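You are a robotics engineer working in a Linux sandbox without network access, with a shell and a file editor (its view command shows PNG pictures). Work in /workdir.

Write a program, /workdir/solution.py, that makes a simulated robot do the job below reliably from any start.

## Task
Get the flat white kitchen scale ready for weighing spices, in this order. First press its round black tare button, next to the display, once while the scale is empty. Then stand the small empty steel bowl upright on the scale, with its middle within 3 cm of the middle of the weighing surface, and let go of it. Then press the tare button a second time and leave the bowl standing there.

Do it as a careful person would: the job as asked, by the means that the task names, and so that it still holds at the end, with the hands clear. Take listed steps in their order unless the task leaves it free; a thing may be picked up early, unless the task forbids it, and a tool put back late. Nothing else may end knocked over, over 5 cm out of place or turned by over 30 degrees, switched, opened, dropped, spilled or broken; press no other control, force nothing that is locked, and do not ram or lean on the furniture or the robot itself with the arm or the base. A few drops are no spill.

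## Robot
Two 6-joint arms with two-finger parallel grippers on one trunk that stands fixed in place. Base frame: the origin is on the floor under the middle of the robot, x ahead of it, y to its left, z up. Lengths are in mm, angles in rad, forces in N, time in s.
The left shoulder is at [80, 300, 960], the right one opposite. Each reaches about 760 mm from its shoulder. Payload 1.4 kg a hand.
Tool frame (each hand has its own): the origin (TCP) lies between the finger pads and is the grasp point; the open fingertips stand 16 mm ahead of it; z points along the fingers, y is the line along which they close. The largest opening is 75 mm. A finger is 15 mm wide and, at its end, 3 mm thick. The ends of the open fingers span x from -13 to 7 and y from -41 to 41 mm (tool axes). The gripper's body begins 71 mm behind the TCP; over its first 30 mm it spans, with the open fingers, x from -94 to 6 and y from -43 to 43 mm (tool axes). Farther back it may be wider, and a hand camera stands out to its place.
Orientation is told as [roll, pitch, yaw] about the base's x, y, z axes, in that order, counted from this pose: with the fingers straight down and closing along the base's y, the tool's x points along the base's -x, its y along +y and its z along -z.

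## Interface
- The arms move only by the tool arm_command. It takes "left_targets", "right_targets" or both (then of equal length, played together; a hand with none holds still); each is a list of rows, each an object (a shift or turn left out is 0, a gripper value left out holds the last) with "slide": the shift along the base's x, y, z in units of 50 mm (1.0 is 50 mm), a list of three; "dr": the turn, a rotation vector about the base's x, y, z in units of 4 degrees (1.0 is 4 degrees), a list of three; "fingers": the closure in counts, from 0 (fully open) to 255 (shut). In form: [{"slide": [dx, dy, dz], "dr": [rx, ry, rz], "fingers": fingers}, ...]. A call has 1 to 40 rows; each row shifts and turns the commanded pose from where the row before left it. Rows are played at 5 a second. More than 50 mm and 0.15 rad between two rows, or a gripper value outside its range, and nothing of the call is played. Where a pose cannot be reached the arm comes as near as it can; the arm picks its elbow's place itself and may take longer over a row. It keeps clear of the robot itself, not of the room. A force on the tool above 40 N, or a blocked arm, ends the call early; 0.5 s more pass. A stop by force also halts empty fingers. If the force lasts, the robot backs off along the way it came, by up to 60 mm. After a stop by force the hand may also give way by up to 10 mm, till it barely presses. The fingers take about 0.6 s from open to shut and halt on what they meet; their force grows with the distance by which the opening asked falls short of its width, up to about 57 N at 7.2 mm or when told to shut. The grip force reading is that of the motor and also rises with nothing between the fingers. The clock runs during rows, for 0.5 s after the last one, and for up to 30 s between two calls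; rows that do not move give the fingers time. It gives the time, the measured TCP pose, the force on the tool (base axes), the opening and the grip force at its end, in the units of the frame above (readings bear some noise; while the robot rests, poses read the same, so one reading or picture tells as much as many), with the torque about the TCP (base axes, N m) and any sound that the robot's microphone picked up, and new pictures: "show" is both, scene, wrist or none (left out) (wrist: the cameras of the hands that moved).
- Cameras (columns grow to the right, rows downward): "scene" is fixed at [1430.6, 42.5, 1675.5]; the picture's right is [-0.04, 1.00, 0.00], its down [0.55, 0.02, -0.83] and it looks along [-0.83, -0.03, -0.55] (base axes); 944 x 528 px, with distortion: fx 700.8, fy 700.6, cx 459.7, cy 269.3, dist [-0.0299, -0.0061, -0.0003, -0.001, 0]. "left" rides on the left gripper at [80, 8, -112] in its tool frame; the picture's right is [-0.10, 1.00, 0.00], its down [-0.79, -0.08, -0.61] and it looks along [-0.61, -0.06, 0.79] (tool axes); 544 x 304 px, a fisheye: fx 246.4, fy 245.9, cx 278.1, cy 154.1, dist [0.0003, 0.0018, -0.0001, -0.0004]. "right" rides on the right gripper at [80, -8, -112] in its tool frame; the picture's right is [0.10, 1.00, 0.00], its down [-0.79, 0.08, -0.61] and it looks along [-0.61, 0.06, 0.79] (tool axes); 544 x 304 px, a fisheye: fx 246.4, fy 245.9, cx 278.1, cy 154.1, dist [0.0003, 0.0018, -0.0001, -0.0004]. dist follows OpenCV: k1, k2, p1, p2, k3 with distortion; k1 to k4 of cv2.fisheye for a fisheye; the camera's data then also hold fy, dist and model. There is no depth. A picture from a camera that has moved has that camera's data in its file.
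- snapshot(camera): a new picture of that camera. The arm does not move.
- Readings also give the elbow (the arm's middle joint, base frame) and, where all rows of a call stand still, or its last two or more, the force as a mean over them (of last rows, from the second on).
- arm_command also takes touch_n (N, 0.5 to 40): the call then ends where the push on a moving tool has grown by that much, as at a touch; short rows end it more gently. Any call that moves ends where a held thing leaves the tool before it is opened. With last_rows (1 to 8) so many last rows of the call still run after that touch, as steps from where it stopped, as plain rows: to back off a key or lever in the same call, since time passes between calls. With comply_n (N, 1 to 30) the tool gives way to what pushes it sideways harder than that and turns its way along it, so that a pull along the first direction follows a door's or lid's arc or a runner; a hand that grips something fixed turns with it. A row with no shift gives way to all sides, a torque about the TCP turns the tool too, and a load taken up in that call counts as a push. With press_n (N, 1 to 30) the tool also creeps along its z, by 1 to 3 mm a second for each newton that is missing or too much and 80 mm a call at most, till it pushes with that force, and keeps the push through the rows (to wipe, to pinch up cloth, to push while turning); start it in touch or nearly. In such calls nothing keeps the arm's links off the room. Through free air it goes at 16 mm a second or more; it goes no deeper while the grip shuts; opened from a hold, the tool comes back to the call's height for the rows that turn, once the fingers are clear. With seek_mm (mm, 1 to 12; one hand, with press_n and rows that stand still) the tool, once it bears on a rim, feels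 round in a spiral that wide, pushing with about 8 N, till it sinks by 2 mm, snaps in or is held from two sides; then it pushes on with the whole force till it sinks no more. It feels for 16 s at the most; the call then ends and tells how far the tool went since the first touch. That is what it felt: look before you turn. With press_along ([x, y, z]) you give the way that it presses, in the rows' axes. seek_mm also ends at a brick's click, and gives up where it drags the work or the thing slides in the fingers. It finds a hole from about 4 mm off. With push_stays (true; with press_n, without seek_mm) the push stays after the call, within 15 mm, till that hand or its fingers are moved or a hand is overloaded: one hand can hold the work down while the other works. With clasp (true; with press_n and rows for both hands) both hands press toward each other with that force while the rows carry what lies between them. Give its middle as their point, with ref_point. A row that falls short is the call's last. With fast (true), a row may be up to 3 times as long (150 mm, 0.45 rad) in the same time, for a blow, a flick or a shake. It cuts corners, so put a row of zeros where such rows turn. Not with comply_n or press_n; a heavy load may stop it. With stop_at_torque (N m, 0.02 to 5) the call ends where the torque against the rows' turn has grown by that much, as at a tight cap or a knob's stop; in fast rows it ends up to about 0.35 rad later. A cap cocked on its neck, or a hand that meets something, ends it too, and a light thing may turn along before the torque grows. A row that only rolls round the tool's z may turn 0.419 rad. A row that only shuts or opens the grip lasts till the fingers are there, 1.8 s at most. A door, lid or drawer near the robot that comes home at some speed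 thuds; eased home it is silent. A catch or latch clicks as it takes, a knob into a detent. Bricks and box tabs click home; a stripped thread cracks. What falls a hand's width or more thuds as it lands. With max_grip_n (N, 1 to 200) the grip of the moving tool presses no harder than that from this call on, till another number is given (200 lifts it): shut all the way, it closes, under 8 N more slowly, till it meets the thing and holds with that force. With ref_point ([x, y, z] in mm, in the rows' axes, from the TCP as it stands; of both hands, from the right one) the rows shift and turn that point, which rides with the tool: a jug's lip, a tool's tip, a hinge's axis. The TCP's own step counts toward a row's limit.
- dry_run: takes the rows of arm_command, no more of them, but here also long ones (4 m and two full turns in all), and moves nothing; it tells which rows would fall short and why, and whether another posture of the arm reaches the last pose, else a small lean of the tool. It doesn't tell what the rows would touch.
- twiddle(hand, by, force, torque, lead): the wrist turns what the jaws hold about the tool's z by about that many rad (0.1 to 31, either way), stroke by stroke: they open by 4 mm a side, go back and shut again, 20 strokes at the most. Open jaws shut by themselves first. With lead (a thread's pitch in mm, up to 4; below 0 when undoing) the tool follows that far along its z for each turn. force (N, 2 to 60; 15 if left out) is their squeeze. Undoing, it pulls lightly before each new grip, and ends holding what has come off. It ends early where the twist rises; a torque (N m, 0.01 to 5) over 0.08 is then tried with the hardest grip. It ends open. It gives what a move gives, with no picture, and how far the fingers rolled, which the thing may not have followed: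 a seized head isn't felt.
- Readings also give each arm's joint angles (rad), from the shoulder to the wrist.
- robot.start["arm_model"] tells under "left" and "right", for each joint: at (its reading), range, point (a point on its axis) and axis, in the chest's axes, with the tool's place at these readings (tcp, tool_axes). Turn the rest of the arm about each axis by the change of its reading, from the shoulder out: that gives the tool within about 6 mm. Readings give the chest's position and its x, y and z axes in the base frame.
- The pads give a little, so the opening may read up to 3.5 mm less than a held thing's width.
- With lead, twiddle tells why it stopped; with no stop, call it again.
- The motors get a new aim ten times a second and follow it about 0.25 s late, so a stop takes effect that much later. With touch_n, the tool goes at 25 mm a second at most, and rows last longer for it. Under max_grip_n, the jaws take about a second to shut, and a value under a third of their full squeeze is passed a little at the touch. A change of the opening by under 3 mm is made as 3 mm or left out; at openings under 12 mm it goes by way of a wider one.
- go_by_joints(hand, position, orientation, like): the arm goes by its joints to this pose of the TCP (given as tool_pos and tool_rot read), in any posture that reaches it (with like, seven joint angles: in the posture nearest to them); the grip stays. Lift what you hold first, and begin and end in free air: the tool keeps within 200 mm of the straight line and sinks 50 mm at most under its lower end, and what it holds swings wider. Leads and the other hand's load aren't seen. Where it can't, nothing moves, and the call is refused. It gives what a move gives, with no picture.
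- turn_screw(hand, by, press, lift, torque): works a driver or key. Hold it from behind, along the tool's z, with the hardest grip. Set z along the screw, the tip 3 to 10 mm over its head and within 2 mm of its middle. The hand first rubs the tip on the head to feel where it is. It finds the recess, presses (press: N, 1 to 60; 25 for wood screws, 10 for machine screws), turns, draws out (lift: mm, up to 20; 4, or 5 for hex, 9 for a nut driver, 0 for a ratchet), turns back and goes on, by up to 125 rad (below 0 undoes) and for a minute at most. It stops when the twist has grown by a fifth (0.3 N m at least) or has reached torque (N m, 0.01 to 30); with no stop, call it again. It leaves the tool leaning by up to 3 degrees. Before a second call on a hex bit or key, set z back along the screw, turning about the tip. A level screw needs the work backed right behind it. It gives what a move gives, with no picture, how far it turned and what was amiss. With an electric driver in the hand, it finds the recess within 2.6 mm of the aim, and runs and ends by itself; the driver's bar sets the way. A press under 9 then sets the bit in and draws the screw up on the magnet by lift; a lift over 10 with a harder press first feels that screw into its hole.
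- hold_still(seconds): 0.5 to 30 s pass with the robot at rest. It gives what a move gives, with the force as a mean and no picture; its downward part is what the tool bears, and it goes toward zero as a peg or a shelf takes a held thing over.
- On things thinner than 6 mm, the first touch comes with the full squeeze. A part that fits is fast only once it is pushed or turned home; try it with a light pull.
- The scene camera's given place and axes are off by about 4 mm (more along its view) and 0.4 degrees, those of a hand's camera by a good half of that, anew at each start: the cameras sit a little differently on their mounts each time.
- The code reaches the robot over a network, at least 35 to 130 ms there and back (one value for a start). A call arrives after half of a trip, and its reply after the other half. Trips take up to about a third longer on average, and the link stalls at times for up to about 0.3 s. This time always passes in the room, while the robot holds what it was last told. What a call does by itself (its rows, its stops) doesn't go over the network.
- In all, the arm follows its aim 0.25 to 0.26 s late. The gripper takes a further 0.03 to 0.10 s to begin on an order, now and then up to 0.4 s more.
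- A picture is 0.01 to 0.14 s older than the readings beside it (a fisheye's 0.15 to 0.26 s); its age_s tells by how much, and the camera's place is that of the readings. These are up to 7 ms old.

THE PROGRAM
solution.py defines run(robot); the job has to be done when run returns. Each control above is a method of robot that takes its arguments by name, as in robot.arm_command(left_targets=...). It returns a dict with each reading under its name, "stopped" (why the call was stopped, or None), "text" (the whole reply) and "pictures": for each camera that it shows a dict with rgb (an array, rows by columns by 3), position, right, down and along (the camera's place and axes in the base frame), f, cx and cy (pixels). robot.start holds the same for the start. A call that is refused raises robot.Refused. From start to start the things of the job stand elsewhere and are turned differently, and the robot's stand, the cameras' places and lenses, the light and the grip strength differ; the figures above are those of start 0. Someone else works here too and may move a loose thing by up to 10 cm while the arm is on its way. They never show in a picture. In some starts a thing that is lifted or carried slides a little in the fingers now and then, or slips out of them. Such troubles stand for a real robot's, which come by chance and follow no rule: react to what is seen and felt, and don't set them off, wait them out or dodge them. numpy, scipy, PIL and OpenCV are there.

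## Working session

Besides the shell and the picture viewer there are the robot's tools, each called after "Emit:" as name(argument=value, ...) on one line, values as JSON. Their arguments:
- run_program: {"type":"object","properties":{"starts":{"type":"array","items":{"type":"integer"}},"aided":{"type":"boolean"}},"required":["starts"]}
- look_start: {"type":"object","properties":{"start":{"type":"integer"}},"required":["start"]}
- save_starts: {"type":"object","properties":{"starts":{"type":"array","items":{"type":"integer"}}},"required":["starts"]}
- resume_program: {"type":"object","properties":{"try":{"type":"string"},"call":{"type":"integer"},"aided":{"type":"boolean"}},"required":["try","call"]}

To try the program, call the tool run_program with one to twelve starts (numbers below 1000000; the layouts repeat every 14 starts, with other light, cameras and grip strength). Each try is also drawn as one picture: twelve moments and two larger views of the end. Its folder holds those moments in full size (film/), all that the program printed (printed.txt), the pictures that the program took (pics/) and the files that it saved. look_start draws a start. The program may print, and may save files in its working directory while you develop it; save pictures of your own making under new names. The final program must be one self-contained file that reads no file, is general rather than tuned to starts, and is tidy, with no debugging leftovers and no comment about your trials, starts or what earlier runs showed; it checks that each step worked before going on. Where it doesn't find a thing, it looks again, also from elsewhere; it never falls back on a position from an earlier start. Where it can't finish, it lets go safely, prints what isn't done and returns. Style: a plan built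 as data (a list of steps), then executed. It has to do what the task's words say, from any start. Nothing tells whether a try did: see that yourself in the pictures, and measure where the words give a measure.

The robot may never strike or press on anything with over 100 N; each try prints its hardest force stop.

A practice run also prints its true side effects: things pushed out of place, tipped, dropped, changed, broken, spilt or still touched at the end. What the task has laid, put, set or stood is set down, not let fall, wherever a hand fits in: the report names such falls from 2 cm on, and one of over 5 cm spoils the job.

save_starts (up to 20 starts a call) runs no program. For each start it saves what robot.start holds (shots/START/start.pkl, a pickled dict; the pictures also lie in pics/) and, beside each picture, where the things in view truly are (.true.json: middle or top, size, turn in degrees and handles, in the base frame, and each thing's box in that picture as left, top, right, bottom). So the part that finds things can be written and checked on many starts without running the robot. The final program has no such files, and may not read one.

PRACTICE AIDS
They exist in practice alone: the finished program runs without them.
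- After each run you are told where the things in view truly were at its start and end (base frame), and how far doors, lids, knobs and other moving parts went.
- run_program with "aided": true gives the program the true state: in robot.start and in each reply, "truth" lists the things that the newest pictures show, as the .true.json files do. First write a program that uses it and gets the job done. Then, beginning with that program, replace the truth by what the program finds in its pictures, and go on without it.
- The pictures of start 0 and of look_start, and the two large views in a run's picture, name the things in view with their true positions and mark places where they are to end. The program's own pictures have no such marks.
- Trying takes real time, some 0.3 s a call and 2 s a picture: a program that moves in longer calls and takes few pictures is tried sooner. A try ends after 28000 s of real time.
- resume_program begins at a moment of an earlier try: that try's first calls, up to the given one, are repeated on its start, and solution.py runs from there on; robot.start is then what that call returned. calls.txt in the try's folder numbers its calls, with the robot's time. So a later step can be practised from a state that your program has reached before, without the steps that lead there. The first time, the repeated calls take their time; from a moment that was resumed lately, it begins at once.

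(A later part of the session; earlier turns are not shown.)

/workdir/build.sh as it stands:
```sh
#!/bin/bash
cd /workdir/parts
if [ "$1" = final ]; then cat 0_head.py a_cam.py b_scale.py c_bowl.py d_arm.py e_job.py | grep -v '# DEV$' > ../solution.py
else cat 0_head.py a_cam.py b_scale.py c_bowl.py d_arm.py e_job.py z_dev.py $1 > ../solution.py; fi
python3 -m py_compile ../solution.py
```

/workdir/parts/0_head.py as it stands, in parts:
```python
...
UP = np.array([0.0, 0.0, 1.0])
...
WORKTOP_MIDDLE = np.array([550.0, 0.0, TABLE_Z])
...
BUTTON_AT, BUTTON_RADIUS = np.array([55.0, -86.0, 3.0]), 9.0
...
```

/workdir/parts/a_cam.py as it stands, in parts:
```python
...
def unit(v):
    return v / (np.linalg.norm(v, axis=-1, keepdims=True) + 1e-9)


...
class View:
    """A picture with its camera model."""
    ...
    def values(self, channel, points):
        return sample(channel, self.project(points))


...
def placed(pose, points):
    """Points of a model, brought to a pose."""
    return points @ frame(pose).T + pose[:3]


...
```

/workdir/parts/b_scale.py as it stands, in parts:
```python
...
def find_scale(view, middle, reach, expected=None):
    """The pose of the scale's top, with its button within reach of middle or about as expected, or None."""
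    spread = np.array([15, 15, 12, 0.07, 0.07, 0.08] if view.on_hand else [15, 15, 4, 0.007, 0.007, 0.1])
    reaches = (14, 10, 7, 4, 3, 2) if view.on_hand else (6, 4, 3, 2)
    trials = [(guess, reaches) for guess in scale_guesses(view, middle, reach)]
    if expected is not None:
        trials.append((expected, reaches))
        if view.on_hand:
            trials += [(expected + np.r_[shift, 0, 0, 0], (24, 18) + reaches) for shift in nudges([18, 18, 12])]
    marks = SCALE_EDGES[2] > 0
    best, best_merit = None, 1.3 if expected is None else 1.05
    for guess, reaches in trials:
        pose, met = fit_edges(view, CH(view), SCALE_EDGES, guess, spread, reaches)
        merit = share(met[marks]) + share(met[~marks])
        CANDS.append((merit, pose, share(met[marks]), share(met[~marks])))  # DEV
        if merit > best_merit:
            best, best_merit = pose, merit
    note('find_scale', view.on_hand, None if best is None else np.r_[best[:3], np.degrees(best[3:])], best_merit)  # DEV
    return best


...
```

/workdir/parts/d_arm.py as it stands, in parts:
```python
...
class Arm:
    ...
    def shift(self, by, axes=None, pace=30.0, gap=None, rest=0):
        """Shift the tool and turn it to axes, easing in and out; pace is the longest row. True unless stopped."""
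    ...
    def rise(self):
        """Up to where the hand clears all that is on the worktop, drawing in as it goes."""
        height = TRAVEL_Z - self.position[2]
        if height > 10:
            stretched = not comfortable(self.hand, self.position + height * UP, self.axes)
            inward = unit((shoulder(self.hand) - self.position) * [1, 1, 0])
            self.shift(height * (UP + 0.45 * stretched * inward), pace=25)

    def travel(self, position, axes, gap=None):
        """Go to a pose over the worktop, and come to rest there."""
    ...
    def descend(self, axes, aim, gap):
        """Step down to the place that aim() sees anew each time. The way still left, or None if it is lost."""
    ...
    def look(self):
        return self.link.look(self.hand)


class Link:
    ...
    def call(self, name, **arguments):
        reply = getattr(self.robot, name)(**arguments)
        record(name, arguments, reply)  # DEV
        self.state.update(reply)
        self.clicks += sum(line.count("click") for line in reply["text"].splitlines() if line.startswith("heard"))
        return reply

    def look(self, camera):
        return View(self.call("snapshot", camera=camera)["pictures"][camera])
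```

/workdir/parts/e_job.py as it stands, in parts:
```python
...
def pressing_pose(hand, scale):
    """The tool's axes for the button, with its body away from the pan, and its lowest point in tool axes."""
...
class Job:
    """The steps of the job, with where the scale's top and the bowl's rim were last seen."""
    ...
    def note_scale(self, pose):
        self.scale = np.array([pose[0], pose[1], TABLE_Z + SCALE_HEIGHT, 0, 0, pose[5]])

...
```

```bash
cd /workdir; grep -v 'look\|find_scale' runs/010_start21/dev.txt | cut -c1-150 | sed -n '7,26p;56,80p'; grep -v 'look\|find_scale' runs/010_start5/dev.txt | cut -c1-150 | sed -n '26,60p'
```

```text
6 13.6 r [315.4 191.8 -22. ] -> [624.1, -179.7, 1025.2] gap 0.0  
8 17.8 r [-314.1 -190.3   14.8] -> [314.6, -368.3, 1036.3] gap 0.0  
10 22.4 r [306.6 189.9 -15.5] -> [614.8, -178.9, 1025.2] gap 0.0  
   display 28.5
   aim [ 37.    2.  -91.1]
13 25.5 r [ 37.    2.  -42.4] -> [651.8, -176.4, 982.0] gap 0.0  
   aim [ -0.6  -2.5 -49.4]
15 27.4 r [ -0.6  -2.5 -19.5] -> [653.3, -178.4, 949.5] gap 0.0  
   aim [ -3.2   0.3 -14.5]
17 29.6 r [ -3.2   0.3 -16.5] -> [651.7, -177.6, 938.1] gap 0.0  
18 30.6 r [ 0.  0. -4.] -> [652.1, -178.4, 937.9] gap 0.0  
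19 31.6 r [ 0.  0. -4.] -> [652.2, -178.2, 936.6] gap 0.0  ['heard: click']
   depth 8 1
20 32.4 r [ 0.  0. -4.] -> [653.1, -177.7, 935.7] gap 0.0  
21 34.8 r [ 0.  0. 78.] -> [649.9, -178.4, 1012.0] gap 0.0  
   display after 29.0 1
   STEP stand the bowl in the middle of the pan
23 39.1 r [-339.9 -191.6   28. ] -> [313.6, -368.3, 1037.6] gap 0.0  
   find_bowl False [527.  260.8 937.1  -0.   -0.    0. ] 2.59
25 42.8 l [ 195.5 -106.8  -18.7] -> [505.7, 265.2, 1026.8] gap 74.9  
   offset [ 3.4 -4.3  0.1]
   STEP press tare with the bowl on the scale
54 85.9 r [308.7 190.2 -16.5] -> [618.1, -182.3, 1025.0] gap 0.0  
   display 40.5
   aim [ 33.6   5.6 -90.9]
57 89.0 r [ 33.6   5.6 -42.3] -> [650.8, -176.0, 983.2] gap 0.0  
   aim [ -0.3  -0.6 -49.6]
59 91.0 r [ -0.3  -0.6 -19.6] -> [652.5, -176.1, 952.8] gap 0.0  
   aim [ -3.1   0.2 -18.4]
61 92.5 r [-3.1  0.2 -4.4] -> [649.8, -176.4, 944.8] gap 0.0  
   aim [ -0.5   0.7 -10.3]
63 94.3 r [ -0.5   0.7 -12.3] -> [650.2, -175.7, 938.1] gap 0.0  ['heard: click']
   depth 0 1
64 95.2 r [ 0.  0. -4.] -> [650.5, -176.0, 937.1] gap 0.0  ['heard: click']
65 97.4 r [ 0.  0. 70.] -> [651.4, -175.6, 1010.9] gap 0.0  
   display after 29.0 3
   STEP see that the bowl still stands there
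67 101.7 r [-341.4 -194.4   29.1] -> [311.4, -368.2, 1036.6] gap 0.0  
   find_bowl False [599.7 -72.3 957.3   0.    0.   -0. ] 2.39
   offset [ 3.4 -4.5  0.1]
   STEP take the hands away
23 38.1 r [138.2 473.9 -39.5] -> [445.9, 99.1, 1016.6] gap 75.0  
   find_bowl True [507.7 140.3 934.   -0.    0.   -0. ] 2.72
25 41.2 r [ 59.   -8.1 -24.6] -> [504.1, 96.1, 993.9] gap 41.9  
   follow_bowl [509.3 141.3 932.7] [ 1.6  1.  -1.3] [-1.9  0.8] [91.7 91.2]
27 43.7 r [ 19.3  14.4 -37.5] -> [521.4, 109.8, 955.2] gap 41.9  
   follow_bowl [509.3 142.4 934.2] [-0.   1.1  1.5] [-2.1  1. ] [ 83.3 100. ]
29 45.6 r [  2.    1.8 -15.4] -> [525.5, 113.6, 940.2] gap 41.9  
   follow_bowl [509.1 143.  933.9] [-0.2  0.6 -0.2] [-1.9  1.2] [81.2 97.5]
31 47.3 r [ -2.3  -1.4 -13.3] -> [523.7, 112.1, 921.8] gap 41.9  
   follow_bowl [508.3 144.1 933.7] [-0.8  1.1 -0.2] [-2.1  1.1] [75.  92.5]
33 49.1 r [0. 0. 0.] -> [525.3, 115.9, 925.3] gap 5.9  
34 51.7 r [ 0.  0. 52.] -> [521.9, 111.5, 973.8] gap 5.9  
35 54.8 r [  37.5 -109.6  -16.4] -> [558.3, 0.9, 946.1] gap 5.9  
36 57.8 r [  37.5 -107.8   13.2] -> [598.2, -106.3, 961.7] gap 5.9  
   follow_bowl [587.1 -77.8 972.5] [-5.6 -3.9  2.2] [ 0.5 -4.5] [75. 90.]
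   follow_scale [599.8 -95.6 912.6] [ 9.3 -3.2 -5.4] [-1.2  1.5 -0.5] [73.3 92.4]
38 59.4 r [12.4 -0.  -4.6] -> [610.0, -105.5, 970.3] gap 5.9  
   follow_bowl [597.9 -78.4 981.5] [-1.  -1.4  0.5] [ 0.8 -5.8] [75.  92.5]
   follow_scale [599.9 -95.8 912.3] [ 0.1 -0.1 -5.7] [-1.2  1.7 -0.7] [ 80.2 100. ]
40 60.6 r [ 0.  0. -4.] -> [610.2, -105.4, 968.5] gap 5.9  
41 61.4 r [ 0.  0. -4.] -> [609.8, -104.9, 965.2] gap 5.9  
42 62.2 r [ 0.  0. -4.] -> [609.4, -105.1, 959.7] gap 5.9  
43 63.1 r [ 0.  0. -4.] -> [609.2, -105.4, 956.6] gap 5.9  
44 63.9 r [ 0.  0. -4.] -> [609.2, -105.0, 951.6] gap 5.9  
45 64.8 r [ 0.  0. -4.] -> [609.2, -105.1, 948.0] gap 5.9  
46 65.6 r [ 0.  0. -4.] -> [609.4, -105.3, 943.2] gap 5.9  
47 66.5 r [ 0.  0. -4.] -> [610.0, -105.0, 940.2] gap 5.9  
48 67.3 r [ 0.  0. -4.] -> [612.4, -104.3, 940.3] gap 5.9  
49 68.1 r [ 0.  0. -4.] -> [614.7, -103.6, 939.9] gap 5.9  
50 69.0 r [ 0.  0. -4.] -> [616.9, -102.5, 940.0] gap 5.9  
51 69.8 r [0. 0. 6.] -> [617.1, -102.8, 940.1] gap 5.9  
52 71.1 r [0. 0. 0.] -> [614.1, -104.0, 937.6] gap 35.6  
53 72.5 r [ 0.  0. 24.] -> [610.7, -104.3, 949.0] gap 35.6  
54 74.1 r [-22.4 -11.   35. ] -> [591.9, -114.0, 982.5] gap 35.6  
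55 75.4 r [ 0.   0.  37.5] -> [589.0, -115.7, 1018.3] gap 35.6  
```

```bash
cd /workdir; sed -i 's/CH(view)/view.blue/' parts/b_scale.py
cat > parts/x_press.py <<'EOF'


def rows(arm, steps, **kw):
    return arm.link.call("arm_command", **{arm.hand + "_targets": [{"slide": (np.asarray(s, float) / 50).tolist()} for s in steps]}, **kw)

def _run(robot):
    job = Job(robot); rng = np.random.default_rng(1)
    job.scale = find_scale(View(robot.start['pictures']['scene']), WORKTOP_MIDDLE, 550); job.note_scale(job.scale)
    for a in job.arms.values(): a.rise()
    arm = job.arms['right']
    axes, tip = pressing_pose('right', job.scale)
    arm.travel(job.button + 85 * UP - 24 * unit(axes[:, 2] * [1, 1, 0]) - axes @ tip, axes, gap=0)
    ahead = unit(axes[:, 2] * [1, 1, 0]); down = -UP - 0.3 * ahead
    st = {'s': job.scale}
    def aim(look=True):
        if look: st['s'] = find_scale(arm.look(), job.button, 90, st['s'])
        return placed(st['s'], BUTTON_AT) - 2 * ahead + 14 * UP - arm.position - arm.axes @ tip
    arm.descend(axes, aim, 0)
    res = {}
    for k in range(42):
        if k % 7 == 0: aim()
        way = arm.descend(axes, lambda: aim(False), 0)
        if way is None: way = aim(False)
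        way = way + np.r_[rng.normal(0, 1.5, 2), 0]
        c0 = job.link.clicks; S = k % 7; depth = 0
        h = 14 - way[2]
        if S in (0, 1):
            arm.shift(way - 16 * UP, pace=4)
            while job.link.clicks == c0 and depth < 28:
                arm.shift(4 * down); depth += 4
            if S == 0: arm.shift(4 * down); depth += 4
        elif S in (2, 3, 4, 5):
            step = {2: 2, 3: 5, 4: 10, 5: 18}[S]
            depth = 20
            total = np.r_[way[:2], 0] - h * UP + depth * down
            n = int(np.ceil(np.linalg.norm(total) / step))
            rows(arm, [total / n] * n)
        else:
            rows(arm, [np.r_[way[:2], 0]] + [np.zeros(3)] * 4, press_n=4, press_along=[0, 0, -1]); depth = 15
        c1 = job.link.clicks; left = aim(False)
        r = rows(arm, [-(depth + 10) / 2 * down] * 2 + [15 * UP] * 3)
        res.setdefault(S, []).append(f'{c1 - c0}{"+" + str(job.link.clicks - c1) if job.link.clicks > c1 else ""}({left[2] - 14:.0f})')
    for S in res: print(S, *res[S])
EOF
./build.sh x_press.py
```

```text
(no output)
```

Emit:
run_program(starts=[21,4,44,1], aided=true)

```text
start 21: the program ran to its end; ended at 340 s after 214 calls; force stops 0; side effects: none; picture: runs/011_start21/film.png
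truly, at the start (base frame, mm): kitchen scale tare button middle [655.0, -176.0, 919.0], slid to -0.0 (shut 0.0, open 2.0); small steel bowl middle [534.0, 253.0, 918.0], turned -1.0 degrees; kitchen scale pan top [600.0, -72.0, 918.0], turned 0.0 degrees; kitchen scale middle [600.0, -90.0, 909.0], turned 0.0 degrees; spoon middle [665.0, 150.0, 909.0], turned 86.0 degrees; small dough ball middle [698.0, 379.0, 914.0]
truly, at the end (base frame, mm): kitchen scale tare button middle [636.0, -192.0, 919.0], slid to -0.0 (shut 0.0, open 2.0); small steel bowl middle [534.0, 253.0, 918.0], turned -1.0 degrees; kitchen scale pan top [600.0, -80.0, 918.0], turned -10.0 degrees; kitchen scale middle [597.0, -97.0, 909.0], turned -10.0 degrees; herb bowl middle [885.0, 80.0, 926.0], turned 0.0 degrees; spoon middle [665.0, 150.0, 909.0], turned 86.0 degrees; pastry brush middle [755.0, 170.0, 906.0], turned 94.0 degrees
truly, parts that move: kitchen scale tare button slides from 0 (shut) to 2 (open) mm: -0 at the start, -0 to 2 on the way, -0 at the end
0 2(-2) 2(-3) 1(-4) 1(-4) 0(3) 1(-3)
1 1(-2) 1(-3) 0(-3) 1(-5) 1(-0) 1(-3)
2 1(0) 1(-1) 1(-3) 1(-3) 1(2) 1(-2)
3 1(-0) 1(-1) 1(-3) 1(-2) 1(2) 1(-2)
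4 1(-0) 1(-1) 1(-3) 0(-3) 1(2) 1(-2)
5 1(-1) 1(-2) 1(-3) 1(-3) 1(2) 1(-2)
6 1(-3) 1(-2) 1(-4) 0(-4) 0(-2) 0(-3)

start 4: the program ran to its end; ended at 358 s after 232 calls; force stops 0; side effects: none; picture: runs/011_start4/film.png
truly, at the start (base frame, mm): kitchen scale tare button middle [655.0, -176.0, 919.0], slid to -0.0 (shut 0.0, open 2.0); small steel bowl middle [567.0, 261.0, 918.0], turned 56.0 degrees; kitchen scale pan top [600.0, -72.0, 918.0], turned 0.0 degrees; kitchen scale middle [600.0, -90.0, 909.0], turned 0.0 degrees; spoon middle [665.0, 150.0, 909.0], turned 86.0 degrees; small dough ball middle [698.0, 379.0, 914.0]
truly, at the end (base frame, mm): kitchen scale tare button middle [654.0, -176.0, 919.0], slid to -0.0 (shut 0.0, open 2.0); small steel bowl middle [567.0, 261.0, 918.0], turned 56.0 degrees; kitchen scale pan top [600.0, -72.0, 918.0], turned 0.0 degrees; kitchen scale middle [600.0, -90.0, 909.0], turned 0.0 degrees; herb bowl middle [885.0, 80.0, 926.0], turned 0.0 degrees; spoon middle [665.0, 150.0, 909.0], turned 86.0 degrees; pastry brush middle [755.0, 170.0, 906.0], turned 94.0 degrees
truly, parts that move: kitchen scale tare button slides from 0 (shut) to 2 (open) mm: -0 at the start, -0 to 2 on the way, -0 at the end
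0 1(-0) 1(2) 0(8) 2(7) 1(20) 1(1)
1 1(1) 1(1) 0(8) 1(9) 1(18) 1(-1)
2 1(2) 1(2) 1(8) 1(8) 0(17) 1(1)
3 1(2) 1(2) 0(8) 1(9) 0(17) 1(2)
4 1(1) 1(2) 1(7) 1(8) 1(18) 1(1)
5 1(2) 1(2) 1(6) 1(9) 1(15) 1(1)
6 0(-0) 0(0) 0(-0) 0(1) 0(10) 0(-1)

start 44: the program ran to its end; ended at 502 s after 332 calls; force stops 0; side effects: none; picture: runs/011_start44/film.png
truly, at the start (base frame, mm): kitchen scale tare button middle [655.0, -126.0, 919.0], slid to -0.0 (shut 0.0, open 2.0); small steel bowl middle [495.0, 159.0, 918.0], turned 126.0 degrees; kitchen scale pan top [600.0, -22.0, 918.0], turned 0.0 degrees; spoon middle [665.0, 200.0, 909.0], turned 86.0 degrees; kitchen scale middle [600.0, -40.0, 909.0], turned 0.0 degrees; small dough ball middle [698.0, 429.0, 914.0]
truly, at the end (base frame, mm): kitchen scale tare button middle [670.0, -122.0, 919.0], slid to -0.0 (shut 0.0, open 2.0); small steel bowl middle [495.0, 159.0, 918.0], turned 126.0 degrees; kitchen scale pan top [597.0, -29.0, 918.0], turned 10.0 degrees; kitchen scale middle [600.0, -47.0, 909.0], turned 10.0 degrees; spoon middle [665.0, 200.0, 909.0], turned 86.0 degrees; herb bowl middle [885.0, 130.0, 926.0], turned 0.0 degrees; pastry brush middle [755.0, 220.0, 906.0], turned 94.0 degrees
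truly, parts that move: kitchen scale tare button slides from 0 (shut) to 2 (open) mm: -0 at the start, -0 to 2 on the way, -0 at the end
0 1(1) 1(-15) 1(0) 0(-29) 1(0) 0(-22)
1 1(-0) 0(-15) 1(-2) 0(-29) 1(-3) 0(-22)
2 1(2) 0(-15) 1(1) 0(-29) 1(1) 0(-25)
3 1(2) 1(-15) 1(1) 0(-29) 1(-1) 0(-27)
4 1(2) 0(-15) 1(1) 0(-30) 1(1) 0(-26)
5 1(2) 1(-15) 1(1) 0(-30) 1(0) 0(-27)
6 0(-9) 0(-17) 0(-3) 0(-32) 1(-2) 0(-22)

start 1: the program ran to its end; ended at 321 s after 205 calls; force stops 0; side effects: none; picture: runs/011_start1/film.png
truly, at the start (base frame, mm): kitchen scale tare button middle [655.0, -76.0, 919.0], slid to -0.0 (shut 0.0, open 2.0); small steel bowl middle [470.0, 318.0, 918.0], turned -125.0 degrees; kitchen scale pan top [600.0, 28.0, 918.0], turned 0.0 degrees; spoon middle [665.0, 250.0, 909.0], turned 86.0 degrees; kitchen scale middle [600.0, 10.0, 909.0], turned 0.0 degrees; small dough ball middle [698.0, 479.0, 914.0]; pastry brush middle [755.0, 270.0, 906.0], turned 94.0 degrees
truly, at the end (base frame, mm): kitchen scale tare button middle [655.0, -76.0, 919.0], slid to -0.0 (shut 0.0, open 2.0); small steel bowl middle [470.0, 318.0, 918.0], turned -125.0 degrees; kitchen scale pan top [600.0, 28.0, 918.0], turned 0.0 degrees; kitchen scale middle [600.0, 10.0, 909.0], turned 0.0 degrees; herb bowl middle [885.0, 180.0, 926.0], turned 0.0 degrees; spoon middle [665.0, 250.0, 909.0], turned 86.0 degrees; pastry brush middle [755.0, 270.0, 906.0], turned 94.0 degrees
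truly, parts that move: kitchen scale tare button slides from 0 (shut) to 2 (open) mm: -0 at the start, -0 to 2 on the way, -0 at the end
0 1(-1) 1(-4) 1(-3) 1(-2) 1(-3) 1(-1)
1 1(-4) 1(-3) 1(-4) 1(-3) 1(-4) 1(-3)
2 1(-1) 1(-1) 1(-2) 1(-1) 1(-2) 1(-1)
3 1(-0) 1(-2) 1(-1) 1(-1) 1(-2) 1(-1)
4 1(-1) 1(-2) 1(-2) 1(-0) 1(-1) 1(-1)
5 1(-1) 1(-2) 1(-2) 1(-0) 1(-1) 1(-1)
6 0(-4) 1(-3) 2(-2) 0(-3) 1(-4) 0(-3)
```

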